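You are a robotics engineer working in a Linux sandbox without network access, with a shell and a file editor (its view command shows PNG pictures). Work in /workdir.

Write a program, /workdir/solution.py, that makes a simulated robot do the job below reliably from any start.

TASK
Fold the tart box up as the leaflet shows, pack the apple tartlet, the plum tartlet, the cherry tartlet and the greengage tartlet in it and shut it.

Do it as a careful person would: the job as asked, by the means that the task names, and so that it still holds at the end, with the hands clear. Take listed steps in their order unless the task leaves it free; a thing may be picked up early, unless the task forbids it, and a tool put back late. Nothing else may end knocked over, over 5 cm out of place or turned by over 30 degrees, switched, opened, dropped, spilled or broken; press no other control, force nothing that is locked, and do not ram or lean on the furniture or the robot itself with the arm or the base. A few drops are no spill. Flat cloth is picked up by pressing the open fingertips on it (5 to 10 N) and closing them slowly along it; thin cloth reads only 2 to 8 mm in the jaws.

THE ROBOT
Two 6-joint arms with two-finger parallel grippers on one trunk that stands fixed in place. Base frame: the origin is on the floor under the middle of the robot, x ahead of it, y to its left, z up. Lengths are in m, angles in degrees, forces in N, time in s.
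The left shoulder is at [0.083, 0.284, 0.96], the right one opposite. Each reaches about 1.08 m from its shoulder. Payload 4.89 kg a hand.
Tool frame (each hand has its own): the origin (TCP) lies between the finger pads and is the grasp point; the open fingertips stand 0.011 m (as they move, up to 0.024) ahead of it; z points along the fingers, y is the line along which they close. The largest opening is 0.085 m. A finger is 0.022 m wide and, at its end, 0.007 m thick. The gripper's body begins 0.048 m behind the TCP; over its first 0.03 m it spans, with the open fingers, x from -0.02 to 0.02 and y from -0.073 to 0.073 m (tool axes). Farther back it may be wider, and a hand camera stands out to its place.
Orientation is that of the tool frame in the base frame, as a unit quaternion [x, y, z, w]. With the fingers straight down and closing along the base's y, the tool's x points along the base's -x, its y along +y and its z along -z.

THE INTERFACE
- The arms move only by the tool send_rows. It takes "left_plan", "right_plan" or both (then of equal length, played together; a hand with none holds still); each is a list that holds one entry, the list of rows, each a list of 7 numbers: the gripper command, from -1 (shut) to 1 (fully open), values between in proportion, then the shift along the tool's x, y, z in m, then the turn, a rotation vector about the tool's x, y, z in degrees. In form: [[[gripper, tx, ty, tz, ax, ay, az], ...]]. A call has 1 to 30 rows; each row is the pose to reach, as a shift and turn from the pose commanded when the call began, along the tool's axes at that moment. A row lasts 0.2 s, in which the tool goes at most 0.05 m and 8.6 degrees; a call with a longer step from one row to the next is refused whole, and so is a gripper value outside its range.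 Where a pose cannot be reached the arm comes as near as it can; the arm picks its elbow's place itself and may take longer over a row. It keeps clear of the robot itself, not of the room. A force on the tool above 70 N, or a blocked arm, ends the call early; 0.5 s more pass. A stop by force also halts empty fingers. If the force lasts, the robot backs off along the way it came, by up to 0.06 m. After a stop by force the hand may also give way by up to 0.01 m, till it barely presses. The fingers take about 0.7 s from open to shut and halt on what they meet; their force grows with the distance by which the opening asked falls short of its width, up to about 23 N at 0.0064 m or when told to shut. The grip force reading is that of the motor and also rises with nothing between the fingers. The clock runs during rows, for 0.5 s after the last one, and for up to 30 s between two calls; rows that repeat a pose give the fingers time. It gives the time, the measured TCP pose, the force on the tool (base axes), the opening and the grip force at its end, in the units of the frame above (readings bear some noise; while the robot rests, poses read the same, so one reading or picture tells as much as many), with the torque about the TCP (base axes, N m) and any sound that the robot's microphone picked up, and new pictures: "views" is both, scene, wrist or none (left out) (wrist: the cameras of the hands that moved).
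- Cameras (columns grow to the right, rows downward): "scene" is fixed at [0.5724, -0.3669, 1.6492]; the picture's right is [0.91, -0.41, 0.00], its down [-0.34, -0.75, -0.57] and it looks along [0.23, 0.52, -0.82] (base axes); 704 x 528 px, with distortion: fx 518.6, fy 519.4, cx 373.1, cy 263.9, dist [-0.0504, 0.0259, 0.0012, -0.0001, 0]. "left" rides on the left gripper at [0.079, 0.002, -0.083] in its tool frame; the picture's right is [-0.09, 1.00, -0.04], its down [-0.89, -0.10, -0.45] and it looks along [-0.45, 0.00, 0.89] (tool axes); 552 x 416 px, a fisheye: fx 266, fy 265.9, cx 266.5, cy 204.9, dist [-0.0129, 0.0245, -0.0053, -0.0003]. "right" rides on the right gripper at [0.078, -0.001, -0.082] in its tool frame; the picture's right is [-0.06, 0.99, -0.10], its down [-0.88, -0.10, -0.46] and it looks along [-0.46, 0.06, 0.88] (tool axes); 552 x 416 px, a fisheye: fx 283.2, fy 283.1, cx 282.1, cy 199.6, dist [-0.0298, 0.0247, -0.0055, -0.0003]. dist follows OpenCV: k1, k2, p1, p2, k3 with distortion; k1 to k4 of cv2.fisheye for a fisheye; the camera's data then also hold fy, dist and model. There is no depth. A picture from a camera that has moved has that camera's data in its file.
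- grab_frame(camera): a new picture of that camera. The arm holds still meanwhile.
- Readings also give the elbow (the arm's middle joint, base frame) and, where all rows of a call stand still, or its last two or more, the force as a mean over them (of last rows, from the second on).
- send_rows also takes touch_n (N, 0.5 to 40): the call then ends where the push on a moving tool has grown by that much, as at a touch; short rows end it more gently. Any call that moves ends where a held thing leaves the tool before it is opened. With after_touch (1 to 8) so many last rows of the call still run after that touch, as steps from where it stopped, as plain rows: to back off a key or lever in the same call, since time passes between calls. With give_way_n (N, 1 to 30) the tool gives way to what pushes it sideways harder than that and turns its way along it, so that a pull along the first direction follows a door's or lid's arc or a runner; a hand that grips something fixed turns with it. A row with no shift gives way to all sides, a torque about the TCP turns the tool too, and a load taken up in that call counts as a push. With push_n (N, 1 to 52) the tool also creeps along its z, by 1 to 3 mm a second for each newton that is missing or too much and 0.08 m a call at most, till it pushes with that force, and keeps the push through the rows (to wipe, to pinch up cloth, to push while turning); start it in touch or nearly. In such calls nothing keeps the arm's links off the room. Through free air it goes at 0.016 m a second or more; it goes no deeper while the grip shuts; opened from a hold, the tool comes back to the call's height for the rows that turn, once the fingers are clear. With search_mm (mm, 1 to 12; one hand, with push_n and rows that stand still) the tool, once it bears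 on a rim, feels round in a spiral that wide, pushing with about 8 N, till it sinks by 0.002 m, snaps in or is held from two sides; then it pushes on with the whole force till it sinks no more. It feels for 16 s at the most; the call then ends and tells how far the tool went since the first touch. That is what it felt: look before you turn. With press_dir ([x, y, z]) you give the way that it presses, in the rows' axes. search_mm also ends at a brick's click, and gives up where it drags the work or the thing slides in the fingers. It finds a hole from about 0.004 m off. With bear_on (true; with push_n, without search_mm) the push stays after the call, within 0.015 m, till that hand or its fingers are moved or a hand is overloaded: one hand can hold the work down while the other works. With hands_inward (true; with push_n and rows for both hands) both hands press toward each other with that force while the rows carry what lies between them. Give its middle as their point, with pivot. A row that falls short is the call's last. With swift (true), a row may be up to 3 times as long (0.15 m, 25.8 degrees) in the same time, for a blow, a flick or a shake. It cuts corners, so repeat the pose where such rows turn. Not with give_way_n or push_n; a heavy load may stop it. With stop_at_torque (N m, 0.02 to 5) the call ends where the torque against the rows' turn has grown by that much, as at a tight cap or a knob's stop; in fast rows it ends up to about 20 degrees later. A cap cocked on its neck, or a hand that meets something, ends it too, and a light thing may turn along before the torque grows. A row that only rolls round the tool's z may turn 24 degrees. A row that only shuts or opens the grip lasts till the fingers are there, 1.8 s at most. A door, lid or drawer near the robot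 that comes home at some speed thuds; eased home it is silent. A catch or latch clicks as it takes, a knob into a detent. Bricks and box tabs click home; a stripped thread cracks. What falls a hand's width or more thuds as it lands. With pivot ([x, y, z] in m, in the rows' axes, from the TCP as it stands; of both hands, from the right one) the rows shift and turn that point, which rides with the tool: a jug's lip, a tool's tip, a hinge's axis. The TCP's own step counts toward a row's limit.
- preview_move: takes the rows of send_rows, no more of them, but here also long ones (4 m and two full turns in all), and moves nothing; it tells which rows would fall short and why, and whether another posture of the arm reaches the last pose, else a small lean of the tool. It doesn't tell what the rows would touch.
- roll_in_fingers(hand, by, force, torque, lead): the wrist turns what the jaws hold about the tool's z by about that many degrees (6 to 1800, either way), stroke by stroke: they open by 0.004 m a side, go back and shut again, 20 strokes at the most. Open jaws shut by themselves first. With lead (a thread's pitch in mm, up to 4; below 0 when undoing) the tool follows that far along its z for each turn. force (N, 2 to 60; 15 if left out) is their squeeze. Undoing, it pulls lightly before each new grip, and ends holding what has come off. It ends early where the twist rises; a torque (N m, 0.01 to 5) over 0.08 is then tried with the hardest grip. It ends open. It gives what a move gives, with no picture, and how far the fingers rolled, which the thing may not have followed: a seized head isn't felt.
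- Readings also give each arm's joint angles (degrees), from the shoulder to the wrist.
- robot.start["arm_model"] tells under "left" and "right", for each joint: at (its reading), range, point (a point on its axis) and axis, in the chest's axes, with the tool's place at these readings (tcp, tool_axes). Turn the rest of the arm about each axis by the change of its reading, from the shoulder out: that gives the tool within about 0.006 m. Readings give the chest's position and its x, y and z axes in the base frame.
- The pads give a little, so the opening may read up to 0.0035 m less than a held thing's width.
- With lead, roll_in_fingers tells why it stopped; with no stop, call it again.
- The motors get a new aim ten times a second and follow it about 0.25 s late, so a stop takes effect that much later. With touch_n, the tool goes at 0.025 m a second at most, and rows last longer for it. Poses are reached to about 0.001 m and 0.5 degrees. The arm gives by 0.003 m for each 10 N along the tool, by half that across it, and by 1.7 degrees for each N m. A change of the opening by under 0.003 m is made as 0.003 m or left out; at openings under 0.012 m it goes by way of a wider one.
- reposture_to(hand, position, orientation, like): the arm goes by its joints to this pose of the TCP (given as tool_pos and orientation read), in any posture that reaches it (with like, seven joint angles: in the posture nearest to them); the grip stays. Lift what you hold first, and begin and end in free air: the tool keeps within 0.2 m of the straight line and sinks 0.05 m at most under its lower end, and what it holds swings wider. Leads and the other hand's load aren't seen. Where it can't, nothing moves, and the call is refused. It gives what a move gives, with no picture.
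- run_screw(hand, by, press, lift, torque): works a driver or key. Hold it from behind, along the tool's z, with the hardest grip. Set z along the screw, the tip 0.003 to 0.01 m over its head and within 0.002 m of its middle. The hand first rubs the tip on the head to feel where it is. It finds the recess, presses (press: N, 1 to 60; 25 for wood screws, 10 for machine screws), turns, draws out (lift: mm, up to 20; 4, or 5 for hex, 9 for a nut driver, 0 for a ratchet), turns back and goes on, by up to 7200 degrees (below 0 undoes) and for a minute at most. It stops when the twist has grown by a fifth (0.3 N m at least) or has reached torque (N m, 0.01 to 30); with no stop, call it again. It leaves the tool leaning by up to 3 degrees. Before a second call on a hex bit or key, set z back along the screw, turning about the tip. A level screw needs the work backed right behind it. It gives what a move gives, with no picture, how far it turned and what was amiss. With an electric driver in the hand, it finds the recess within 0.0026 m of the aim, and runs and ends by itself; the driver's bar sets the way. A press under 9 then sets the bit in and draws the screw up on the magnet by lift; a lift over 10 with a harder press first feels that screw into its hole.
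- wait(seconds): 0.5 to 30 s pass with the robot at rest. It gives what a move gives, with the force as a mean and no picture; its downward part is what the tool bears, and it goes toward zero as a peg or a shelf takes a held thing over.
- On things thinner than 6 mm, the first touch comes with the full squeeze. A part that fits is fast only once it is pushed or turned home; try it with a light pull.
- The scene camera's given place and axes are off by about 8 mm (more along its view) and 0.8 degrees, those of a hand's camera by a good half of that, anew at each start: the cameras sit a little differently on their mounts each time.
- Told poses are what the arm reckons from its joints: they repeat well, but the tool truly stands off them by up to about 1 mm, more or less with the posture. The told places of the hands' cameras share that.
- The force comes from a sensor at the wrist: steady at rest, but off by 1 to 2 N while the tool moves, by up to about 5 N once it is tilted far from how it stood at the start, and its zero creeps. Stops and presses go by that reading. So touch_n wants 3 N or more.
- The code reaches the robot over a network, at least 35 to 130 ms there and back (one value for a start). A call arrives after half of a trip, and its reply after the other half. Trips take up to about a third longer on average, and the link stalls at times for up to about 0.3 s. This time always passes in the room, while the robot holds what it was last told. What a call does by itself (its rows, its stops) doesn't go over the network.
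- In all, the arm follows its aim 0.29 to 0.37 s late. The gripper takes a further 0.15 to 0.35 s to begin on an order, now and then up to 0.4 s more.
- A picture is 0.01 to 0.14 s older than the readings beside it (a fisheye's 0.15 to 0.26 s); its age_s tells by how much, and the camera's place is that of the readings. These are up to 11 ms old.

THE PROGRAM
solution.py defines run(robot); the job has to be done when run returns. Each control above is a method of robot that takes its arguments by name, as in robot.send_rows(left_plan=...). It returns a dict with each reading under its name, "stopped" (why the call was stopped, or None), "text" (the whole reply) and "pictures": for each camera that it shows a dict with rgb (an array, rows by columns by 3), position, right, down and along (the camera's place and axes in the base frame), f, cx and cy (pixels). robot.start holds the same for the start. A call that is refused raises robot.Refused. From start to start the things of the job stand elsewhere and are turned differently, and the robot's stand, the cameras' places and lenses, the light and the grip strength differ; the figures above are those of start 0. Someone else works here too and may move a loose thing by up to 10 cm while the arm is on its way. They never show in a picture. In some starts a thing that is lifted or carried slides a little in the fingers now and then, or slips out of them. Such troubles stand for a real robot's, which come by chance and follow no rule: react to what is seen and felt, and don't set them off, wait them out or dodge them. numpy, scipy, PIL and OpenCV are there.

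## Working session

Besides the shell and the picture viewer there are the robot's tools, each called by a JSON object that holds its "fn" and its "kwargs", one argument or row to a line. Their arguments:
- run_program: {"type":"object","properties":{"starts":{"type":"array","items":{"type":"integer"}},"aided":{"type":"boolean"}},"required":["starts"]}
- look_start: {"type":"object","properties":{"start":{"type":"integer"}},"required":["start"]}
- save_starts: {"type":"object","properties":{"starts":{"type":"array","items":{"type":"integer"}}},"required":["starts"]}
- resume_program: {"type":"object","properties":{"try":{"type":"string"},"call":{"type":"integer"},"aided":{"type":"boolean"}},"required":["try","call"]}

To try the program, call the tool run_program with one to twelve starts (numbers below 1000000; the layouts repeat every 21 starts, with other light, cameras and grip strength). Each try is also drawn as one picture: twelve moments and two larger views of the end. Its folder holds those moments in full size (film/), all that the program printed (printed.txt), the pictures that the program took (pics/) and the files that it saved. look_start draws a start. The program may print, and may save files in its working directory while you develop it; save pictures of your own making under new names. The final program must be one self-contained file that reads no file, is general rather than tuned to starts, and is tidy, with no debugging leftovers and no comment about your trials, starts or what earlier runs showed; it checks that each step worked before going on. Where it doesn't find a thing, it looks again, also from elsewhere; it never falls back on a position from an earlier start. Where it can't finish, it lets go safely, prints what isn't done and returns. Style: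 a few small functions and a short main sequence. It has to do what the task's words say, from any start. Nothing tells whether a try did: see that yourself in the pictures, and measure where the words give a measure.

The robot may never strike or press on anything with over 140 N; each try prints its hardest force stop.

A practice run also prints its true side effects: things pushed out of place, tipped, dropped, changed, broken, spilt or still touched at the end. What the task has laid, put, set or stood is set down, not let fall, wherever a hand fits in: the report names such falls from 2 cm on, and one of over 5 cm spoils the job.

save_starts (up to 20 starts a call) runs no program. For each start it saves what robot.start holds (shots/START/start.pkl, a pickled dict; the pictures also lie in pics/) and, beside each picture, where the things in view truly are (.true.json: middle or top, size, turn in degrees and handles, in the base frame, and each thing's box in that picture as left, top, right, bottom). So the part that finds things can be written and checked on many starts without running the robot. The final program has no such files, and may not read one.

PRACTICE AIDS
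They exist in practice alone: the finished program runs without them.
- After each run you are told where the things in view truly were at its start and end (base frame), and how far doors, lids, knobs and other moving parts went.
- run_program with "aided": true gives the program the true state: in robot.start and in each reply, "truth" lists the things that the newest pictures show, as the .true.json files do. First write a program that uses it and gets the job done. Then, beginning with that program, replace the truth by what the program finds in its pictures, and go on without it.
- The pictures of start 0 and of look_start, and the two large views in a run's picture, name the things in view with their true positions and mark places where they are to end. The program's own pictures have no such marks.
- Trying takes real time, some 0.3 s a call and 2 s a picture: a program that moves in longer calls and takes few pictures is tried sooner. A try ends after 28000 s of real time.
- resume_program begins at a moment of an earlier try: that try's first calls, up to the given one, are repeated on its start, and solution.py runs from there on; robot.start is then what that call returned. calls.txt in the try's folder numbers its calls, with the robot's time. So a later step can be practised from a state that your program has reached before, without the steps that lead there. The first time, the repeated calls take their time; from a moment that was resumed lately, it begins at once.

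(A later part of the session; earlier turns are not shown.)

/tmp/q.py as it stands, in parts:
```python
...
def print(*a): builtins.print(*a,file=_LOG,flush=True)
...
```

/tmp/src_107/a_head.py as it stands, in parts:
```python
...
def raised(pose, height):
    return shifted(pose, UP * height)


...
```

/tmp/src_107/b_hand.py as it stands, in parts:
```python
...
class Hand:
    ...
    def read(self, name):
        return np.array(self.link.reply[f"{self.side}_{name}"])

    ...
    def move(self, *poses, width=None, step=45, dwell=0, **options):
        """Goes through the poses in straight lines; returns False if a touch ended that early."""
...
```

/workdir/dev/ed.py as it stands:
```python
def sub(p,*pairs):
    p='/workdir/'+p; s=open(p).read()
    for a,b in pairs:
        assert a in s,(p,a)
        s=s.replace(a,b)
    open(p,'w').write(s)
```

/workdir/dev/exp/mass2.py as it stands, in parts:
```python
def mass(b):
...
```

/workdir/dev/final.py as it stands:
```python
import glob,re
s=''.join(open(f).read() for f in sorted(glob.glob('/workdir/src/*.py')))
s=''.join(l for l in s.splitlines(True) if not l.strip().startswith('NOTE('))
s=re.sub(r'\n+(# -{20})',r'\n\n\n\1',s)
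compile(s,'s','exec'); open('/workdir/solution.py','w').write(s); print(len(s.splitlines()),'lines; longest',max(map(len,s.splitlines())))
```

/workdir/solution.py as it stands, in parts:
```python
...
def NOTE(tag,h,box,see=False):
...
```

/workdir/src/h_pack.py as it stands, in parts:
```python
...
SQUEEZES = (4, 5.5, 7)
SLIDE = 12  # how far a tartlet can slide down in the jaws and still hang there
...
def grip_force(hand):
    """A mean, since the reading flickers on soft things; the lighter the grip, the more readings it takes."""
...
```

```bash
cd /workdir && ls runs | tail -15 && for f in runs/109_*/mass.txt; do echo $f; cat $f | head -30; done | head -150
```

```text
108_start138
108_start140
108_start141
108_start142
108_start144
109_start100
109_start101
109_start109
109_start116
109_start128
109_start131
109_start134
109_start136
109_start138
109_start88
runs/109_start100/mass.txt
ap 52.5 52.5 4 12 0.4! | 0.2 7 0.4 57 0
ap 52.5 52.5 4 12 0.6 | 0.3 5 0.3 57 0
ap 52.5 52.5 4 12 0.4 | 0.5 3 0.7 55 0
ap 52.5 52.5 4 12 0.4 | 0.4 3 0.3 56 0
ap 52.5 52.0 4 12 0.3 | 0.4 4 0.5 56 0
ap 52.5 52.5 4 12 0.4 | 0.4 3 0.5 55 0
ap 52.5 52.5 4 12 0.4 0.2 0.8 0.5 0.9 0.9 0.4 0.7 | 0.3 4 0.2 57 0
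ap 52.5 52.5 4 12 0.7 0.4 0.2 0.2 0.3 0.4 0.3 0.4 | 0.4 3 0.3 55 0
pl 53.0 53.0 5.5 32 1.5 | 1.5 8 1.5 60 0
pl 53.0 53.0 5.5 32 2.8 | 2.0 8 2.2 59 0
pl 53.0 53.0 5.5 32 2.2 | 2.0 7 1.6 59 0
pl 53.0 53.0 5.5 32 1.3 | 1.3 8 1.3 60 0
pl 53.0 52.5 5.5 32 1.8 | 1.4 7 1.3 60 0
pl 53.0 53.0 5.5 32 1.4 | 1.0 8 1.1 60 0
pl 53.0 53.0 5.5 32 0.6! 1.4 1.1 1.1 2.2 0.6 0.8 0.8 | 0.6 8 0.6 60 0
pl 53.0 52.0 5.5 32 0.7 0.3! 0.7 0.7 0.6 1.4 1.2 1.1 | 1.4 9 1.1 61 0
ch 53.0 53.0 5 24 1.4 | 1.1 8 1.0 60 0
ch 53.0 53.0 5 24 1.0 | 0.8 7 0.8 59 0
ch 53.0 53.0 5 24 0.3! | 1.0 4 1.0 57 0
ch 53.0 52.0 5 24 0.4 | 1.2 3 0.8 55 0
ch 53.0 52.0 5 24 0.4 | 0.2 8 0.3 60 0
ch 53.0 52.0 5 24 0.4 | 0.5 4 0.9 55 0
ch 53.0 52.0 5 24 0.5 0.3 0.5 0.4 0.3 0.4 0.3 0.4 | 1.0 5 0.8 56 0
ch 53.0 52.0 5 24 0.6 0.6 0.4 0.6 0.2 0.5 0.2 0.4 | 0.6 6 0.8 58 0
gr 52.5 52.5 6.5 12 3.0! | 2.3 7 2.0 59 0
gr 52.5 53.0 6.5 12 4.7 | 3.5 7 4.0 59 0
gr 52.5 53.0 6.5 12 3.2 | 2.9 7 2.6 60 0
gr 52.5 52.5 6.5 12 2.8 | 2.2 7 2.2 59 0
gr 52.5 52.5 6.5 12 2.6 | 1.9 7 1.8 59 0
gr 52.5 53.0 6.5 12 3.4 | 2.6 7 2.9 59 0
runs/109_start101/mass.txt
ap 51.5 51.5 4 12 0.4 | 0.4 9 0.3 61 0
ap 51.5 51.5 4 12 0.2! | 0.3 8 0.3 60 0
ap 51.5 51.0 4 12 0.4 | 0.3 8 0.3 60 0
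ap 51.5 51.5 4 12 0.4 | 0.3 8 0.4 60 0
ap 51.5 51.0 4 12 0.1 | 0.3 10 0.4 62 0
ap 51.5 51.0 4 12 0.3 | 0.3 9 0.4 61 0
ap 51.5 51.0 4 12 0.3 0.2 0.2 0.8 0.5 0.2 0.3 0.4 | 0.3 8 0.4 60 0
ap 51.5 51.0 4 12 0.4 0.3 0.4 0.4 0.6 0.4 0.4 0.2 | 0.5 9 0.3 60 0
pl 51.5 51.5 5.5 12 0.5 | 0.5 8 0.5 60 0
pl 51.5 51.5 5.5 12 0.8 | 0.6 8 0.6 60 0
pl 51.5 51.5 5.5 12 0.7 | 0.3 8 0.4 60 0
pl 51.5 51.5 5.5 12 0.5! | 0.2 8 0.4 60 0
pl 51.5 50.5 5.5 12 0.3 | 0.6 3 0.4 55 0
pl 51.5 50.5 5.5 12 0.4 | 0.4 8 0.3 60 0
pl 51.5 50.5 5.5 12 0.4 0.3 0.2 0.3 0.2 0.2 0.6 0.4 | 0.3 3 0.0 0 0
pl 51.5 50.5 5.5 12 0.3 0.4 0.3 0.6 0.4 0.3 0.3 0.3 | 0.4 7 0.3 59 0
ch 51.5 51.5 5 12 1.4 | 0.8 8 0.8 59 0
ch 51.5 51.5 5 12 1.1 | 0.7 8 0.5 60 0
ch 51.5 51.5 5 12 0.7 | 0.6 9 0.4 60 0
ch 51.5 51.5 5 12 0.3! | 0.4 9 0.3 60 0
ch 51.5 50.5 5 12 0.4 | 0.2 10 0.2 61 0
ch 51.5 50.5 5 12 0.2 | 0.6 8 0.3 60 0
ch 51.5 50.5 5 12 0.4 0.3 0.3 0.3 0.5 0.5 0.5 0.2 | 0.3 9 0.2 60 0
ch 51.5 50.5 5 12 0.2 0.3 0.4 0.3 0.3 0.3 0.2 0.4 | 0.4 8 0.3 60 0
gr 51.5 51.5 6.5 12 1.5 | 1.5 8 1.1 60 0
gr 51.5 51.5 6.5 12 1.4 | 0.9 8 1.1 59 0
gr 51.5 51.5 6.5 12 0.7! | 0.6 8 0.6 60 0
gr 51.5 50.5 6.5 12 0.6 | 0.4 8 0.5 60 0
gr 51.5 50.5 6.5 12 0.4 | 0.4 9 0.5 61 0
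gr 51.5 50.5 6.5 12 0.4 | 0.5 8 0.4 60 0
runs/109_start109/mass.txt
ap 50.0 50.0 5.5 12 2.4 | 2.0 8 2.5 60 0
ap 50.0 50.5 5.5 12 2.2 | 1.8 8 1.8 60 0
ap 50.0 50.0 5.5 12 1.4! | 0.8 8 0.9 60 0
ap 50.0 49.5 5.5 12 0.4! | 0.5 8 0.8 60 0
ap 50.0 49.5 5.5 12 2.0 | 2.2 8 2.0 60 0
ap 50.0 49.5 5.5 12 0.6 | 0.6 8 0.8 61 0
ap 50.0 49.5 5.5 12 0.8 0.6 0.4 1.2 1.4 0.9 1.1 0.8 | 0.6 8 0.5 60 0
ap 50.0 49.5 5.5 12 0.8 0.7 0.6 2.0 2.2 0.7! 2.2 0.7 | 0.7 8 0.5 60 0
pl 50.0 50.0 6.5 12 5.4 | 4.5 7 4.1 59 0
pl 50.0 49.5 6.5 12 3.0 | 2.6 8 2.7 60 0
pl 50.0 49.5 6.5 12 2.5 | 2.7 8 2.7 60 0
pl 50.0 49.5 6.5 12 4.4 | 3.8 8 3.8 60 0
pl 50.0 49.5 6.5 12 3.1 | 2.6 8 2.7 60 0
pl 50.0 49.5 6.5 12 1.9! | 2.1 8 2.0 60 0
pl 50.0 49.5 6.5 12 2.0 3.7 2.2 2.6 1.4! 1.8 1.6 1.7! | 1.6 8 1.7 60 0
pl 50.0 49.0 6.5 12 1.6 1.6 2.3 2.9 3.0 3.1 2.4 1.4 | 1.4 9 1.6 61 0
ch 50.0 50.0 4 12 2.2 | 2.1 8 2.0 60 0
ch 50.0 50.0 4 12 2.2 | 2.3 8 2.4 60 0
ch 50.0 50.0 4 12 0.4! | 0.6 5 0.6 57 0
ch 50.0 50.0 4 12 0.9 | 0.8 8 0.8 61 0
ch 50.0 49.5 4 12 0.7 | 0.7 8 0.6 60 0
ch 50.0 49.5 4 12 0.7 | 0.5 8 0.8 61 0
ch 50.0 49.5 4 12 0.5 0.6 0.7 0.3 0.4 0.5 0.8 1.1 | 0.7 8 0.8 60 0
ch 50.0 49.5 4 12 1.0 0.9 0.8 0.7 0.7 0.4 0.5 0.5 | 0.5 8 0.4 60 0
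gr 50.0 50.0 5 12 3.8 | 3.5 8 2.8 60 0
gr 50.0 50.0 5 12 2.2 | 2.2 9 1.9 60 0
gr 50.0 50.0 5 12 3.6 | 3.3 7 0.1 0 1
gr 50.0 50.0 5 12 1.0! | 1.0 8 0.9 61 0
gr 50.0 49.5 5 12 0.9 | 0.8 8 0.8 60 0
gr 50.0 49.5 5 12 0.7 | 0.7 8 0.5 60 0
runs/109_start116/mass.txt
ap 50.5 50.5 5.5 12 2.2 | 1.0 8 1.1 60 0
ap 50.5 50.0 5.5 12 2.2 | 0.8 7 1.1 59 0
ap 50.5 50.5 5.5 12 1.4 | 1.2 8 1.1 60 0
ap 50.5 50.5 5.5 12 1.1 | 1.1 8 0.8 60 0
ap 50.5 50.5 5.5 12 1.5 | 1.1 8 0.9 59 0
ap 50.5 50.5 5.5 12 0.2! | 0.2 0 0.1 0 0
ap 50.5 49.0 5.5 12 0.4 0.5 0.5 0.2 0.7 0.6 0.6 0.6 | 0.4 7 0.5 60 0
ap 50.5 49.0 5.5 12 0.5 0.5 0.3 0.2 0.3 0.5 0.2 0.3 | 0.3 7 0.1 59 0
pl 50.0 50.0 6.5 28 3.8 | 3.0 6 2.8 58 0
pl 50.0 50.0 6.5 28 2.7 | 2.2 7 2.0 58 0
pl 50.0 49.5 6.5 28 2.1 | 2.0 7 2.1 60 0
pl 50.0 49.5 6.5 28 2.0 | 1.9 9 2.2 61 0
pl 50.0 49.5 6.5 28 2.0 | 1.8 7 1.9 60 0
pl 50.0 49.5 6.5 28 0.6! | 0.2 8 0.3 60 0
pl 50.0 47.5 6.5 28 0.3 0.4 0.4 0.4 0.3 0.3 0.7 0.5 | 0.2 7 0.2 59 0
pl 50.0 48.0 6.5 28 0.4 0.4 0.4 0.3 0.2 0.1 0.1 0.0 | 0.2 0 0.1 0 0
ch 50.0 50.0 4 20 1.2 | 0.9 7 1.5 59 0
ch 50.0 50.0 4 20 1.4 | 1.0 7 0.8 60 0
ch 50.0 50.0 4 20 2.6 | 1.6 7 1.6 59 0
ch 50.0 50.0 4 20 1.1 | 1.0 10 1.1 62 0
ch 50.0 50.0 4 20 0.9 | 1.1 10 1.2 62 0
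ch 50.0 50.0 4 20 1.0 | 1.2 8 1.0 61 0
ch 50.0 50.0 4 20 1.0 0.5! 1.3 1.2 0.7 1.0 0.8 0.7 | 0.7 8 0.4 60 0
ch 50.0 49.0 4 20 0.7 0.6 0.3 0.6 0.5 0.6 0.5 0.4! | 0.4 8 0.5 60 0
gr 50.0 50.0 5 12 1.3 | 1.1 8 1.4 60 0
gr 50.0 50.5 5 12 1.2 | 1.3 10 1.1 62 0
gr 50.0 50.5 5 12 1.5 | 1.4 8 1.1 60 0
gr 50.0 50.5 5 12 0.5! | 0.5 8 0.5 60 0
gr 50.0 49.0 5 12 0.6 | 0.6 8 0.5 61 0
gr 50.0 49.0 5 12 0.4 | 0.4 9 0.3 60 0
runs/109_start128/mass.txt
ap 58.0 58.0 4 12 1.0 | 0.7 8 0.9 60 0
ap 58.0 58.0 4 12 0.6! | 0.6 7 0.8 59 0
ap 58.0 58.0 4 12 0.5 | 0.6 9 0.6 61 0
ap 58.0 58.0 4 12 0.7! | 0.7 7 0.8 60 0
ap 58.0 57.5 4 12 0.5! | 0.4 8 0.7 60 0
ap 58.0 57.5 4 12 1.4 | 1.5 8 1.2 60 0
ap 58.0 58.0 4 12 0.7 0.8! 0.7 0.5! 0.4 0.5! 0.5 0.5 | 0.4 7 0.5 60 0
ap 58.0 57.5 4 12 0.7! 0.5 0.5! 0.5! 0.8! 0.5 0.7! 0.6 | 0.8 9 0.6 60 0
pl 57.5 57.5 5.5 12 2.5 | 2.0 7 1.8 60 0
pl 57.5 58.0 5.5 12 1.8 | 2.2 8 1.9 61 0
pl 57.5 58.0 5.5 12 1.3 | 1.7 8 1.5 60 1
pl 57.5 57.5 5.5 12 1.6 | 1.3 8 1.4 60 0
pl 57.5 57.5 5.5 12 1.9 | 1.4 8 1.5 59 0
pl 57.5 57.5 5.5 12 1.4 | 1.3 0 2.0 52 1
pl 57.5 57.5 5.5 12 1.3 1.3 1.4! 1.8 1.4 1.8! 1.5 1.7 | 1.4 8 1.5 60 0
pl 57.5 57.5 5.5 12 1.4 1.3! 1.5 1.5! 2.0 1.7! 1.7 1.3! | 1.1 8 1.5 60 0
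ch 58.0 58.0 5 12 1.5 | 1.4 9 1.2 61 0
ch 58.0 58.0 5 12 0.9! | 1.0 8 1.1 61 0
ch 58.0 58.0 5 12 1.0! | 0.9 9 0.8 60 0
ch 58.0 58.0 5 12 1.0! | 0.9 9 1.1 60 0
ch 58.0 58.0 5 12 1.1 | 1.2 8 1.1 60 0
ch 58.0 57.5 5 12 1.6 | 0.9 8 1.1 60 0
ch 58.0 57.5 5 12 1.2 2.1 0.9 0.9! 1.1 1.0 1.0! 1.0! | 0.9 7 0.8 60 0
ch 58.0 58.0 5 12 1.4! 1.0 1.5! 0.8 1.2 1.1 1.5 1.0 | 0.9 8 1.2 60 0
gr 58.0 58.0 6.5 12 2.4 | 2.2 7 2.2 60 0
```

```bash
cd /workdir && cat src/h_pack.py && diff -r /tmp/src_107 src
```

```text
# ---------------------------------------------------------------- the tartlets

RADIUS, HEIGHT = 29, 20
JAWS_OPEN, JAWS_LOOSE = 70, 62
SQUEEZES = (4, 5.5, 7)
SLIDE = 12  # how far a tartlet can slide down in the jaws and still hang there
SLOTS = np.array([(x, y, CARD + HEIGHT) for x in (-31, 31) for y in (34, -28)])


def around(centre, span):
    return grid((-span, span), (-span, span), 0, 1) + centre


def off_box(box, points):
    return (np.abs(box.local(points)[..., :2] - [0, 100]) > [98, 200]).any(-1)


def standing(board, view, top):
    """Moves a top along the line of sight, to the height that goes with what the tartlet stands on."""
    sight = top - view.camera()[0]
    return top + sight * (board.origin[2] + on_board(board, top, 12) * BOARD_TOP + HEIGHT - top[2]) / sight[2]


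def loose_tartlets(bench, count):
    """Looks for the tartlets outside the tray: over the board, and then round about."""
    hand, box, tops = bench.right, bench.box, []
    for spot in (bench.board.origin, (bench.board.origin + box.origin) / 2, box.world([120, -60, 0])):
        view = hand.look(hand.viewpoint(np.r_[spot, 180, 0, 0], 320))
        if spot is bench.board.origin:
            bench.board = find_board([view], box.origin[2], spot, lambda cells: off_box(box, cells))
        for top in find_tartlets(view, around(spot + 30 * UP, 210)):
            top = standing(bench.board, view, top)
            if off_box(box, top) and all(np.linalg.norm(top - other) > 40 for other in tops):
                tops.append(top)
        if len(tops) >= count:
            break
    return tops[:count]


def low_obstacles(bench, top, others):
    """What the fingertips must keep clear of around this top, as spots x + iy."""
    points = [other + circles(np.array([RADIUS]))[0] for other in others] + bench.snags
    if not on_board(bench.board, top, 12):
        points.append(bench.board.world(BOARD[0]))
    return np.vstack([np.zeros((0, 3)), *points]) @ [1, 1j, 0]


def choose_grip(bench, top, others, leans, width):
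    """The grip on a tartlet's rim that is in reach and keeps clear of low things and of the tray's walls.

    The hand leans only about the line on which the jaws close, away from its camera."""
    camera, lean = (values.ravel() for values in np.meshgrid(np.arange(0, 360, 3), leans))
    away = -heading(camera).T
    poses = np.c_[top[:2] - 7 * sin(lean)[:, None] * away, top[2] - 6 - 7 * cos(lean), camera, lean[:, None] * away]
    bearing, spare_reach = bench.right.posture(poses)

    def clearance(spots, height, half_breadth, half_span):
        spots = (spots[:, None] - poses[:, :2] @ [1, 1j]) / (away @ [1, 1j]) - height * sin(lean) / cos(lean)
        return np.maximum(np.abs(spots.real) - half_breadth, np.abs(spots.imag) - half_span).min(0, initial=99)

    low = low_obstacles(bench, top, others)
    margins = np.array([2 * clearance(low, 6, (11 + 6 * sin(lean)) / cos(lean), width / 2 + 7),
                        2 * clearance(bench.box.world(WALLS[0]) @ [1, 1j, 0], 43, 14, width / 2 + 24),
                        4 * spare_reach, 2 * (178 - np.abs((camera - bearing) % 360 - 180))])
    best = (shortfall(margins) + lean + np.abs(camera - 180) / 200).argmin()
    NOTE("grip", poses[best], margins[:, best])
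    return poses[best]


def grip_force(hand):
    """A mean, since the reading flickers on soft things; the lighter the grip, the more readings it takes."""
    readings = [hand.read("gripper_force")]
    while len(readings) < 8 and sum(readings) < 4:
        hand.wait(0.5)
        readings.append(hand.read("gripper_force"))
    NOTE("force", hand.width, f"{np.mean(readings):.2f} {len(readings)}")
    return np.mean(readings)


def holds(hand):
    return grip_force(hand) > 0.2


def squeeze(hand, diameter):
    """Takes a light hold; returns whether it has one. The jaws close in one stroke, as short steps overshoot."""
    for depth in SQUEEZES:
        hand.move(width=diameter - depth, dwell=4)
        if grip_force(hand) > 0.45:
            return True
        hand.move(width=JAWS_OPEN, dwell=3)
    return False


def release(hand, width):
    hand.move(width=width, dwell=3)
    hand.move(shifted(hand.pose, -25 * hand.axes[:, 2]), step=8)
    hand.move(raised(hand.pose, 70))


def take(bench, top, others):
    """Grips a tartlet after a last look at it; returns the hand's lean, or None if it holds nothing."""
    hand = bench.right
    grip = choose_grip(bench, top, others, range(12, 47, 2) if off_box(bench.box, top) else [12], JAWS_OPEN)
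    view = hand.look(raised(grip, 80), raised(grip, 36), width=JAWS_OPEN)
    seen = find_tartlets(view, around(top, 50))
    if seen and np.linalg.norm(seen[0] - top) < 10:
        middle, diameter = fit_rim(view, seen[0])
        NOTE("rim", middle - seen[0], diameter)
        grip = shifted(grip, middle - top)
        hand.move(raised(grip, 20), step=10)
        if not hand.move(grip, step=2.5, touch_n=4):
            bench.snags += [hand.tip + side * JAWS_OPEN / 2 * hand.axes[:, 1] for side in (1, -1)]
        elif squeeze(hand, diameter):
            bench.snags = []
            return np.linalg.norm(grip[4:])
    release(hand, JAWS_OPEN)
    return None


def carry(bench, grip, others):
    """Carries the tartlet to above this grip, no higher than the walls and tartlets on the way require."""
    hand = bench.right
    track = np.linspace(hand.feasible(hand.pose), hand.feasible(grip), 25)
    things = np.vstack([bench.box.world(WALLS[0]) + SLIDE * UP, *others])
    near = np.linalg.norm(track[:, None, :2] - things[:, :2], axis=-1) < 68
    track[:, 2] = (near * things[:, 2]).max(1, initial=bench.box.origin[2] + BOARD_TOP) + 20
    track[:, 4:] = -np.linalg.norm(grip[4:]) * heading(track[:, 3]).T
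    hand.move(*track, step=20)


def lower(hand, grip):
    """Lowers the tartlet; returns whether the way was clear. Empty jaws stop above where it may have fallen."""
    clear = hand.move(raised(grip, SLIDE + 5), step=2.7, touch_n=4)
    if clear and holds(hand):
        hand.move(raised(grip, -0.5), step=2.7, touch_n=4)
    return clear


def put(bench, lean, top, others):
    """Sets the tartlet down with its top here or, if something is in the way, back where it stood."""
    hand = bench.right
    for grip in (choose_grip(bench, top, others, [lean], JAWS_LOOSE), hand.pose):
        hand.move(raised(hand.pose, 8), step=4, dwell=2)
        if not holds(hand):
            break
        carry(bench, grip, others)
        NOTE("carried", hand, bench.box, "right")
        if lower(hand, grip):
            break
    NOTE("set", hand, bench.box)
    release(hand, JAWS_LOOSE)


def nearer_spot(bench, others):
    """The free spot on the board that is nearest to the right arm."""
    spots = bench.board.world(grid((-50, 51), (-70, 71), BOARD_TOP + HEIGHT, 5)).reshape(-1, 3)
    crowding = sum(np.maximum(80 - np.linalg.norm(spots - other, axis=1), 0) for other in others)
    return spots[(np.linalg.norm(spots - bench.right.shoulder, axis=1) + 5 * crowding).argmin()]


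def pack(bench):
    """Sets the tartlets in the tray's corners; one that is too far off is first brought nearer."""
    for _ in range(16):
        view = find_tray(bench)
        slots = bench.box.world(SLOTS)
        inside = find_tartlets(view, bench.box.world(grid((-74, 75), (-70, 76), CARD + HEIGHT, 1)))
        astray = [top for top in inside if np.linalg.norm(slots - top, axis=1).min() > 7]
        if len(inside) == len(slots) and not astray:
            bench.all_upright = all(shows_fruit(view, top) for top in inside)
            return
        loose = [] if astray else loose_tartlets(bench, len(slots) - len(inside))
        if not astray + loose:
            raise Trouble("a tartlet is not to be seen")
        top = min(astray + loose, key=lambda top: np.linalg.norm(top - bench.right.shoulder))
        others = [other for other in inside + loose if other is not top]
        lean = take(bench, top, others)
        if lean:
            slot = max(slots, key=lambda slot: min([50] + [np.linalg.norm(slot - other) for other in others]))
            put(bench, lean, slot if lean < 19 else nearer_spot(bench, others), others)
    raise Trouble("the tartlets could not all be set in the box")

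diff -r /tmp/src_107/e_bench.py src/e_bench.py
9a10
>         self.snags = []  # where the fingers met something on their way down to a tartlet
diff -r /tmp/src_107/h_pack.py src/h_pack.py
40a41,48
> def low_obstacles(bench, top, others):
>     """What the fingertips must keep clear of around this top, as spots x + iy."""
>     points = [other + circles(np.array([RADIUS]))[0] for other in others] + bench.snags
>     if not on_board(bench.board, top, 12):
>         points.append(bench.board.world(BOARD[0]))
>     return np.vstack([np.zeros((0, 3)), *points]) @ [1, 1j, 0]
> 
> 
42c50
<     """The grip on a tartlet's rim that is in reach and keeps clear of the others and of the tray's walls.
---
>     """The grip on a tartlet's rim that is in reach and keeps clear of low things and of the tray's walls.
54,55c62,63
<     rims = np.add.outer(np.reshape(others, (-1, 3)) @ [1, 1j, 0], RADIUS * 1j ** np.arange(0, 4, 0.1)).ravel()
<     margins = np.array([2 * clearance(rims, 6, (11 + 6 * sin(lean)) / cos(lean), width / 2 + 7),
---
>     low = low_obstacles(bench, top, others)
>     margins = np.array([2 * clearance(low, 6, (11 + 6 * sin(lean)) / cos(lean), width / 2 + 7),
104c112,115
<         if hand.move(grip, step=2.5, touch_n=4) and squeeze(hand, diameter):
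---
>         if not hand.move(grip, step=2.5, touch_n=4):
>             bench.snags += [hand.tip + side * JAWS_OPEN / 2 * hand.axes[:, 1] for side in (1, -1)]
>         elif squeeze(hand, diameter):
>             bench.snags = []
```

```bash
cd /workdir && python dev/final.py && wc -l solution.py && python - <<'E'
import glob,re,collections
import numpy as np
for f in sorted(glob.glob('runs/109_*/mass.txt')):
    rows=collections.OrderedDict()
    for l in open(f):
        a,b=l.split('|'); a=a.split(); b=b.split()
        rows.setdefault(a[0],[]).append((float(a[1]),float(a[2]),float(a[3]),a[5:],[float(x) for x in b]))
    print(f)
    for k,r in sorted(rows.items(),key=lambda kv:kv[1][0][2]):
        print('  ',k,r[0][0],'depth',r[0][2],'F',' '.join(x[3][0] for x in r[:6]),'| z60',' '.join('%d'%x[4][3] for x in r),'| dend',r[-1][1]-r[0][0])
E
cat dev/exp/mass2.py
```

```text
1294 lines; longest 120
1294 solution.py
runs/109_start100/mass.txt
   ap 52.5 depth 4.0 F 0.4! 0.6 0.4 0.4 0.3 0.4 | z60 57 57 55 56 56 55 57 55 | dend 0.0
   ch 53.0 depth 5.0 F 1.4 1.0 0.3! 0.4 0.4 0.4 | z60 60 59 57 55 60 55 56 58 | dend -1.0
   pl 53.0 depth 5.5 F 1.5 2.8 2.2 1.3 1.8 1.4 | z60 60 59 59 60 60 60 60 61 | dend -1.0
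   gr 52.5 depth 6.5 F 3.0! 4.7 3.2 2.8 2.6 3.4 | z60 59 59 60 59 59 59 59 59 | dend 0.0
runs/109_start101/mass.txt
   ap 51.5 depth 4.0 F 0.4 0.2! 0.4 0.4 0.1 0.3 | z60 61 60 60 60 62 61 60 60 | dend -0.5
   ch 51.5 depth 5.0 F 1.4 1.1 0.7 0.3! 0.4 0.2 | z60 59 60 60 60 61 60 60 60 | dend -1.0
   pl 51.5 depth 5.5 F 0.5 0.8 0.7 0.5! 0.3 0.4 | z60 60 60 60 60 55 60 0 59 | dend -1.0
   gr 51.5 depth 6.5 F 1.5 1.4 0.7! 0.6 0.4 0.4 | z60 60 59 60 60 61 60 60 60 | dend -1.5
runs/109_start109/mass.txt
   ch 50.0 depth 4.0 F 2.2 2.2 0.4! 0.9 0.7 0.7 | z60 60 60 57 61 60 61 60 60 | dend -0.5
   gr 50.0 depth 5.0 F 3.8 2.2 3.6 1.0! 0.9 0.7 | z60 60 60 0 61 60 60 60 60 | dend -0.5
   ap 50.0 depth 5.5 F 2.4 2.2 1.4! 0.4! 2.0 0.6 | z60 60 60 60 60 60 61 60 60 | dend -0.5
   pl 50.0 depth 6.5 F 5.4 3.0 2.5 4.4 3.1 1.9! | z60 59 60 60 60 60 60 60 61 | dend -1.0
runs/109_start116/mass.txt
   ch 50.0 depth 4.0 F 1.2 1.4 2.6 1.1 0.9 1.0 | z60 59 60 59 62 62 61 60 60 | dend -1.0
   gr 50.0 depth 5.0 F 1.3 1.2 1.5 0.5! 0.6 0.4 | z60 60 62 60 60 61 60 60 60 | dend -0.5
   ap 50.5 depth 5.5 F 2.2 2.2 1.4 1.1 1.5 0.2! | z60 60 59 60 60 59 0 60 59 | dend -1.5
   pl 50.0 depth 6.5 F 3.8 2.7 2.1 2.0 2.0 0.6! | z60 58 58 60 61 60 60 59 0 | dend -2.0
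runs/109_start128/mass.txt
   ap 58.0 depth 4.0 F 1.0 0.6! 0.5 0.7! 0.5! 1.4 | z60 60 59 61 60 60 60 60 60 | dend -0.5
   ch 58.0 depth 5.0 F 1.5 0.9! 1.0! 1.0! 1.1 1.6 | z60 61 61 60 60 60 60 60 60 | dend 0.0
   pl 57.5 depth 5.5 F 2.5 1.8 1.3 1.6 1.9 1.4 | z60 60 61 60 60 59 52 60 60 | dend 0.0
   gr 58.0 depth 6.5 F 2.4 2.1 2.4 1.8 1.9! 1.9 | z60 60 61 60 61 60 60 60 61 | dend 0.0
runs/109_start131/mass.txt
   ap 52.0 depth 4.0 F 0.5 0.4 0.3 0.4 0.3 0.5 | z60 61 61 60 61 60 60 54 59 | dend 0.5
   ch 51.5 depth 5.0 F 0.3! 0.3 0.4 0.3 0.4 0.3 | z60 60 60 60 60 60 61 0 0 | dend -1.0
   pl 51.0 depth 5.5 F 0.2! 0.4 0.5 0.4 0.3 0.3 | z60 55 55 58 56 55 54 60 56 | dend -2.0
   gr 52.0 depth 6.5 F 1.5 1.0 1.1 1.2 1.0 | z60 59 60 59 60 60 | dend 0.0
runs/109_start134/mass.txt
   ch 51.0 depth 4.0 F 2.2 3.1 2.1 2.1 1.4 2.9 | z60 60 62 60 61 60 60 60 61 | dend 0.0
   ap 52.0 depth 5.5 F 2.4 1.6 2.0 1.5 2.5! 1.2 | z60 61 61 60 61 60 60 60 59 | dend -0.5
   pl 51.5 depth 6.5 F 5.1 4.7 3.7 3.5 5.3 3.7 | z60 60 60 62 60 60 59 61 60 | dend -0.5
runs/109_start136/mass.txt
   ap 56.0 depth 4.0 F 0.7 0.6 0.4 0.4 0.4 0.4 | z60 53 0 0 0 0 0 0 0 | dend 0.0
   ch 55.5 depth 5.0 F 0.6! 0.5 0.5 0.8 0.5 0.4 | z60 0 54 0 54 0 0 0 60 | dend -1.0
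   pl 55.5 depth 5.5 F 1.4 0.4! 0.7 0.7 1.1 0.4 | z60 60 0 0 61 0 0 0 0 | dend -1.0
   gr 55.5 depth 6.5 F 0.7! 0.7! 1.1 1.1 0.6! 0.7 | z60 0 0 60 60 60 0 0 0 | dend -1.5
runs/109_start138/mass.txt
   ap 55.0 depth 4.0 F 0.8 0.4 0.3 0.3! 0.5 0.3 | z60 60 55 53 0 0 0 0 0 | dend -0.5
   ch 54.5 depth 5.0 F 1.4 2.2 2.1 1.2 0.3! 0.4 | z60 61 60 60 60 0 0 0 0 | dend -1.0
   gr 54.5 depth 6.5 F 2.4 1.6 2.0 0.3! 1.3 0.6 | z60 60 61 58 58 60 61 59 61 | dend -0.5
runs/109_start88/mass.txt
   ch 50.0 depth 4.0 F 1.6 0.4! 0.0 0.1 0.0 0.0 | z60 60 57 56 55 54 55 55 54 | dend -0.5
   gr 50.5 depth 5.0 F 0.9 0.8 0.6 0.6 0.5 0.6 | z60 62 60 60 60 60 60 0 0 | dend -1.0
   ap 50.5 depth 5.5 F 1.5 0.6 1.1 | z60 60 61 60 | dend 0.5
   pl 50.5 depth 6.5 F 1.4 0.9 0.9 0.8 0.4! 0.2 | z60 60 60 60 60 61 61 60 59 | dend -1.5

def mass(b):
    h=b.right
    b.left.move(raised(b.left.pose,150),b.left.aside)
    out=open('mass.txt','w')
    loose_tartlets(b,1)
    T={n:np.array(t['centre'])*1000+[0,0,10] for n,t in _truth(b.link.reply).items() if 'tartlet' in n}
    stops=[0]; play=h.play
    def counted(*a):
        r=play(*a); stops[0]+='left the tool' in r; return r
    h.play=counted
    odd=int(sum(t[0] for t in T.values()))%2
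    for name,top in T.items():
        depth=({'ap':4,'pl':5.5,'ch':5,'gr':6.5} if odd else {'ap':5.5,'pl':6.5,'ch':4,'gr':5})[name[:2]]
        others=[t for t in T.values() if t is not top]; D=None
        top=top.copy(); top[2]=b.board.origin[2]+BOARD_TOP+HEIGHT
        grip=choose_grip(b,top,others,range(12,47,2),JAWS_OPEN)
        for block in range(8):
            view=h.look(raised(grip,80),raised(grip,36),width=JAWS_OPEN)
            seen=find_tartlets(view,around(top,50))
            if not seen or np.linalg.norm(seen[0]-top)>25 or not on_board(b.board,seen[0],-5): break
            middle,d=fit_rim(view,seen[0]); D=D or d
            grip=shifted(grip,middle-top); top=middle
            h.move(raised(grip,20),step=10); h.move(grip,step=2.5,touch_n=4); row=[]
            for i in range(1 if block<6 else 8):
                if i: h.move(width=JAWS_OPEN,dwell=2)
                stops[0]=0; h.move(width=D-depth,dwell=4); row.append(f"{grip_force(h):.1f}"+'!'*stops[0])
            stops[0]=0
            h.move(raised(grip,8),step=4,dwell=2); f1=grip_force(h)
            t1=_truth(b.link.call('grab_frame',camera='right')).get(name)
            h.move(raised(grip,60),step=20,dwell=4); f2=grip_force(h)
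            t2=_truth(b.link.call('grab_frame',camera='right')).get(name)
            z=lambda t: round(t['centre'][2]*1000+10-T[name][2]) if t else -99
            print(name[:2],D,d,depth,round(np.linalg.norm(grip[4:])),' '.join(row),f'| {f1:.1f} {z(t1)} {f2:.1f} {z(t2)} {stops[0]}',file=out,flush=True)
            h.move(raised(grip,20),step=10)
            if z(t2)>20: h.move(grip,step=2.5,touch_n=4)
            release(h,JAWS_OPEN)
RUN=['survey','mass']
```

```bash
cd /workdir && python - <<'E'
exec(open('/workdir/dev/ed.py').read())
sub('src/h_pack.py',
("SQUEEZES = (4, 5.5, 7)","SQUEEZES = (4.5, 5.5, 7)"),
('''def squeeze(hand, diameter):
    """Takes a light hold; returns whether it has one. The jaws close in one stroke, as short steps overshoot."""
    for depth in SQUEEZES:
''','''def squeeze(hand, diameter, losses):
    """Takes a light hold, firmer for each one just lost; returns whether it has one.

    The jaws close in one stroke, as short steps overshoot."""
    for depth in SQUEEZES[losses:] or SQUEEZES[-1:]:
'''),
("        elif squeeze(hand, diameter):","        elif squeeze(hand, diameter, bench.losses):"),
('''def lower(hand, grip):
    """Lowers the tartlet; returns whether the way was clear. Empty jaws stop above where it may have fallen."""
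    clear = hand.move(raised(grip, SLIDE + 5), step=2.7, touch_n=4)
    if clear and holds(hand):
        hand.move(raised(grip, -0.5), step=2.7, touch_n=4)
    return clear
''','''def lower(bench, grip):
    """Lowers the tartlet; returns whether the way was clear. Empty jaws stop above where it may have fallen."""
    clear = bench.right.move(raised(grip, SLIDE + 5), step=2.7, touch_n=4)
    if clear and still_holds(bench):
        bench.right.move(raised(grip, -0.5), step=2.7, touch_n=4)
    return clear
'''),
('''def holds(hand):
    return grip_force(hand) > 0.2
''','''def still_holds(bench):
    held = grip_force(bench.right) > 0.2
    bench.losses += not held
    return held
'''),
('''        hand.move(raised(hand.pose, 8), step=4, dwell=2)
        if not holds(hand):
''','''        hand.move(raised(hand.pose, SLIDE + 1), step=4.5, dwell=2)
        if not still_holds(bench):
'''),
("        if lower(hand, grip):","        if lower(bench, grip):"),
)
E
cat src/e_bench.py | head -30; grep -n "holds\|lower(" src/*.py
```

```text
# ---------------------------------------------------------------- finding and placing the blank

class Bench:
    """The two hands, and what is known of the things on the table."""

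    def __init__(self, robot):
        self.link = Link(robot)
        self.left, self.right = Hand(self.link, "left"), Hand(self.link, "right")
        self.box = self.board = self.room = self.all_upright = None
        self.snags = []  # where the fingers met something on their way down to a tartlet

    def locate(self, hand, outline, target, distance):
        """Finds the box anew by a part of its outline, from farther off if need be."""
        for farther in (0, 60, 120):
            view = hand.look(hand.viewpoint(target, distance + farther))
            box, share = fit([view], self.box, outline)
            if share < 0.7:
                _, guess = search([view], outline, self.box.origin[2], self.box.yaw + np.arange(-90, 91, 3),
                                  lambda cells: ~beside(self.box, cells, 200))
                box, share = max((box, share), fit([view], guess, outline), key=lambda found: found[1])
            if share > 0.45:
                self.box = box
                return view
        raise Trouble("the box cannot be made out")


def survey(bench):
    """Finds the blank, the table's height, the board and the free room."""
    left, right = bench.left, bench.right
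    for height in (1050, 1150):
src/e_bench.py:93:    """Pushes the blank to where both hands can work on it, and holds it down there."""
src/f_tray.py:42:    """Folds a raised panel well past the upright and holds it there, since it springs back."""
src/f_tray.py:63:    """Pries a panel up in line with the hand that holds the card, and folds it over clear of that hand."""
src/f_tray.py:110:    """The left hand finds the box by its lid and holds it down between the sides."""
src/f_tray.py:168:    """The right hand backs the front wall; the left rolls the inner wall down and holds its tabs over the slots."""
src/g_lid.py:51:    """The left hand holds the back wall flat while the right rolls the tray up square to it."""
src/g_lid.py:76:    """The right hand rocks the lid down onto the table and holds it; the left folds its wings and flap."""
src/g_lid.py:107:    """The pose in which one open finger backs the back wall and the other holds the lid at this slope."""
src/h_pack.py:81:def still_holds(bench):
src/h_pack.py:106:    """Grips a tartlet after a last look at it; returns the hand's lean, or None if it holds nothing."""
src/h_pack.py:136:def lower(bench, grip):
src/h_pack.py:139:    if clear and still_holds(bench):
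src/h_pack.py:149:        if not still_holds(bench):
src/h_pack.py:153:        if lower(bench, grip):
src/i_main.py:5:    """Sets down whatever the hand holds, and draws back."""
src/i_main.py:8:        holding = hand.read("opening") > 0.001 and holds(hand)
```

```bash
cd /workdir && python - <<'E'
exec(open('/workdir/dev/ed.py').read())
sub('src/h_pack.py',
('''def lower(bench, grip):''','''def lower(hand, grip):'''),
('''    clear = bench.right.move(raised(grip, SLIDE + 5), step=2.7, touch_n=4)
    if clear and still_holds(bench):
        bench.right.move(raised(grip, -0.5), step=2.7, touch_n=4)
''','''    clear = hand.move(raised(grip, SLIDE + 5), step=2.7, touch_n=4)
    if clear and holds(hand):
        hand.move(raised(grip, -0.5), step=2.7, touch_n=4)
'''),
('''def still_holds(bench):
    held = grip_force(bench.right) > 0.2
    bench.losses += not held
    return held
''','''def holds(hand):
    return grip_force(hand) > 0.2
'''),
("        if not still_holds(bench):","        if not holds(hand):"),
("        if lower(bench, grip):","        if lower(hand, grip):"),
('''    NOTE("set", hand, bench.box)
''','''    NOTE("set", hand, bench.box)
    bench.losses = 0 if holds(hand) else bench.losses + 1
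'''),
)
sub('src/e_bench.py',
('''on their way down to a tartlet
''','''on their way down to a tartlet
        self.losses = 0  # how many times in a row a tartlet has left the fingers
'''))
E
sed -n 66,160p src/h_pack.py; cat src/i_main.py; python dev/final.py && python -m pyflakes solution.py; python -c "import solution" && cp solution.py /tmp/final_110.py && rm -rf /tmp/src_110 && cp -r src /tmp/src_110
```

```text
    best = (shortfall(margins) + lean + np.abs(camera - 180) / 200).argmin()
    NOTE("grip", poses[best], margins[:, best])
    return poses[best]


def grip_force(hand):
    """A mean, since the reading flickers on soft things; the lighter the grip, the more readings it takes."""
    readings = [hand.read("gripper_force")]
    while len(readings) < 8 and sum(readings) < 4:
        hand.wait(0.5)
        readings.append(hand.read("gripper_force"))
    NOTE("force", hand.width, f"{np.mean(readings):.2f} {len(readings)}")
    return np.mean(readings)


def holds(hand):
    return grip_force(hand) > 0.2


def squeeze(hand, diameter, losses):
    """Takes a light hold, firmer for each one just lost; returns whether it has one.

    The jaws close in one stroke, as short steps overshoot."""
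    for depth in SQUEEZES[losses:] or SQUEEZES[-1:]:
        hand.move(width=diameter - depth, dwell=4)
        if grip_force(hand) > 0.45:
            return True
        hand.move(width=JAWS_OPEN, dwell=3)
    return False


def release(hand, width):
    hand.move(width=width, dwell=3)
    hand.move(shifted(hand.pose, -25 * hand.axes[:, 2]), step=8)
    hand.move(raised(hand.pose, 70))


def take(bench, top, others):
    """Grips a tartlet after a last look at it; returns the hand's lean, or None if it holds nothing."""
    hand = bench.right
    grip = choose_grip(bench, top, others, range(12, 47, 2) if off_box(bench.box, top) else [12], JAWS_OPEN)
    view = hand.look(raised(grip, 80), raised(grip, 36), width=JAWS_OPEN)
    seen = find_tartlets(view, around(top, 50))
    if seen and np.linalg.norm(seen[0] - top) < 10:
        middle, diameter = fit_rim(view, seen[0])
        NOTE("rim", middle - seen[0], diameter)
        grip = shifted(grip, middle - top)
        hand.move(raised(grip, 20), step=10)
        if not hand.move(grip, step=2.5, touch_n=4):
            bench.snags += [hand.tip + side * JAWS_OPEN / 2 * hand.axes[:, 1] for side in (1, -1)]
        elif squeeze(hand, diameter, bench.losses):
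            bench.snags = []
            return np.linalg.norm(grip[4:])
    release(hand, JAWS_OPEN)
    return None


def carry(bench, grip, others):
    """Carries the tartlet to above this grip, no higher than the walls and tartlets on the way require."""
    hand = bench.right
    track = np.linspace(hand.feasible(hand.pose), hand.feasible(grip), 25)
    things = np.vstack([bench.box.world(WALLS[0]) + SLIDE * UP, *others])
    near = np.linalg.norm(track[:, None, :2] - things[:, :2], axis=-1) < 68
    track[:, 2] = (near * things[:, 2]).max(1, initial=bench.box.origin[2] + BOARD_TOP) + 20
    track[:, 4:] = -np.linalg.norm(grip[4:]) * heading(track[:, 3]).T
    hand.move(*track, step=20)


def lower(hand, grip):
    """Lowers the tartlet; returns whether the way was clear. Empty jaws stop above where it may have fallen."""
    clear = hand.move(raised(grip, SLIDE + 5), step=2.7, touch_n=4)
    if clear and holds(hand):
        hand.move(raised(grip, -0.5), step=2.7, touch_n=4)
    return clear


def put(bench, lean, top, others):
    """Sets the tartlet down with its top here or, if something is in the way, back where it stood."""
    hand = bench.right
    for grip in (choose_grip(bench, top, others, [lean], JAWS_LOOSE), hand.pose):
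        hand.move(raised(hand.pose, SLIDE + 1), step=4.5, dwell=2)
        if not holds(hand):
            break
        carry(bench, grip, others)
        NOTE("carried", hand, bench.box, "right")
        if lower(hand, grip):
            break
    NOTE("set", hand, bench.box)
    bench.losses = 0 if holds(hand) else bench.losses + 1
    release(hand, JAWS_LOOSE)


def nearer_spot(bench, others):
    """The free spot on the board that is nearest to the right arm."""
    spots = bench.board.world(grid((-50, 51), (-70, 71), BOARD_TOP + HEIGHT, 5)).reshape(-1, 3)

# ---------------------------------------------------------------- the job

def let_go(hand):
    """Sets down whatever the hand holds, and draws back."""
    try:
        hand.tcp, hand.axes = hand.measured()
        holding = hand.read("opening") > 0.001 and holds(hand)
        if holding:
            hand.move(raised(hand.pose, -75), step=2.5, touch_n=4)
        release(hand, min(hand.width + 15, 85) if holding else hand.width)
    except (Trouble, hand.link.robot.Refused) as trouble:
        print(f"The {hand.side} hand could not draw back: {trouble}")


STEPS = [(survey, "find the blank"),
         (lay_out, "lay it within reach"),
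         (fold_sides, "fold up the sides"),
         (fold_ears, "fold in the ears"),
         (raise_front, "raise the front wall"),
         (roll_inner_wall, "roll in the inner wall"),
         (raise_back, "raise the back wall"),
         (fold_lid_panels, "fold the lid's wings and flap"),
         (pack, "pack the tartlets"),
         (shut_lid, "shut the lid")]


def run(robot):
    bench = Bench(robot)
    for index, (step, _) in enumerate(STEPS):
        try:
            step(bench)
        except (Trouble, robot.Refused) as trouble:
            let_go(bench.right)
            let_go(bench.left)
            print(f"Stopped: {trouble}. Not done: {', '.join(name for _, name in STEPS[index:])}.")
            return
    print("The box is folded, packed and shut.")
    if not bench.all_upright:
        print("Not done: a tartlet has turned over and lies upside down in it.")
1298 lines; longest 120
python3.13: No module named pyflakes
```

```bash
cd /workdir && cmp solution.py /tmp/final_110.py && echo same && grep -n "NOTE\|truth\|open(" solution.py; grep -n "losses\|^SQUEEZES" solution.py; ls runs | tail -2
```

```text
same
640:        self.losses = 0  # how many times in a row a tartlet has left the fingers
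1084:SQUEEZES = (4.5, 5.5, 7)
1161:def squeeze(hand, diameter, losses):
1165:    for depth in SQUEEZES[losses:] or SQUEEZES[-1:]:
1191:        elif squeeze(hand, diameter, bench.losses):
1227:    bench.losses = 0 if holds(hand) else bench.losses + 1
109_start138
109_start88
```

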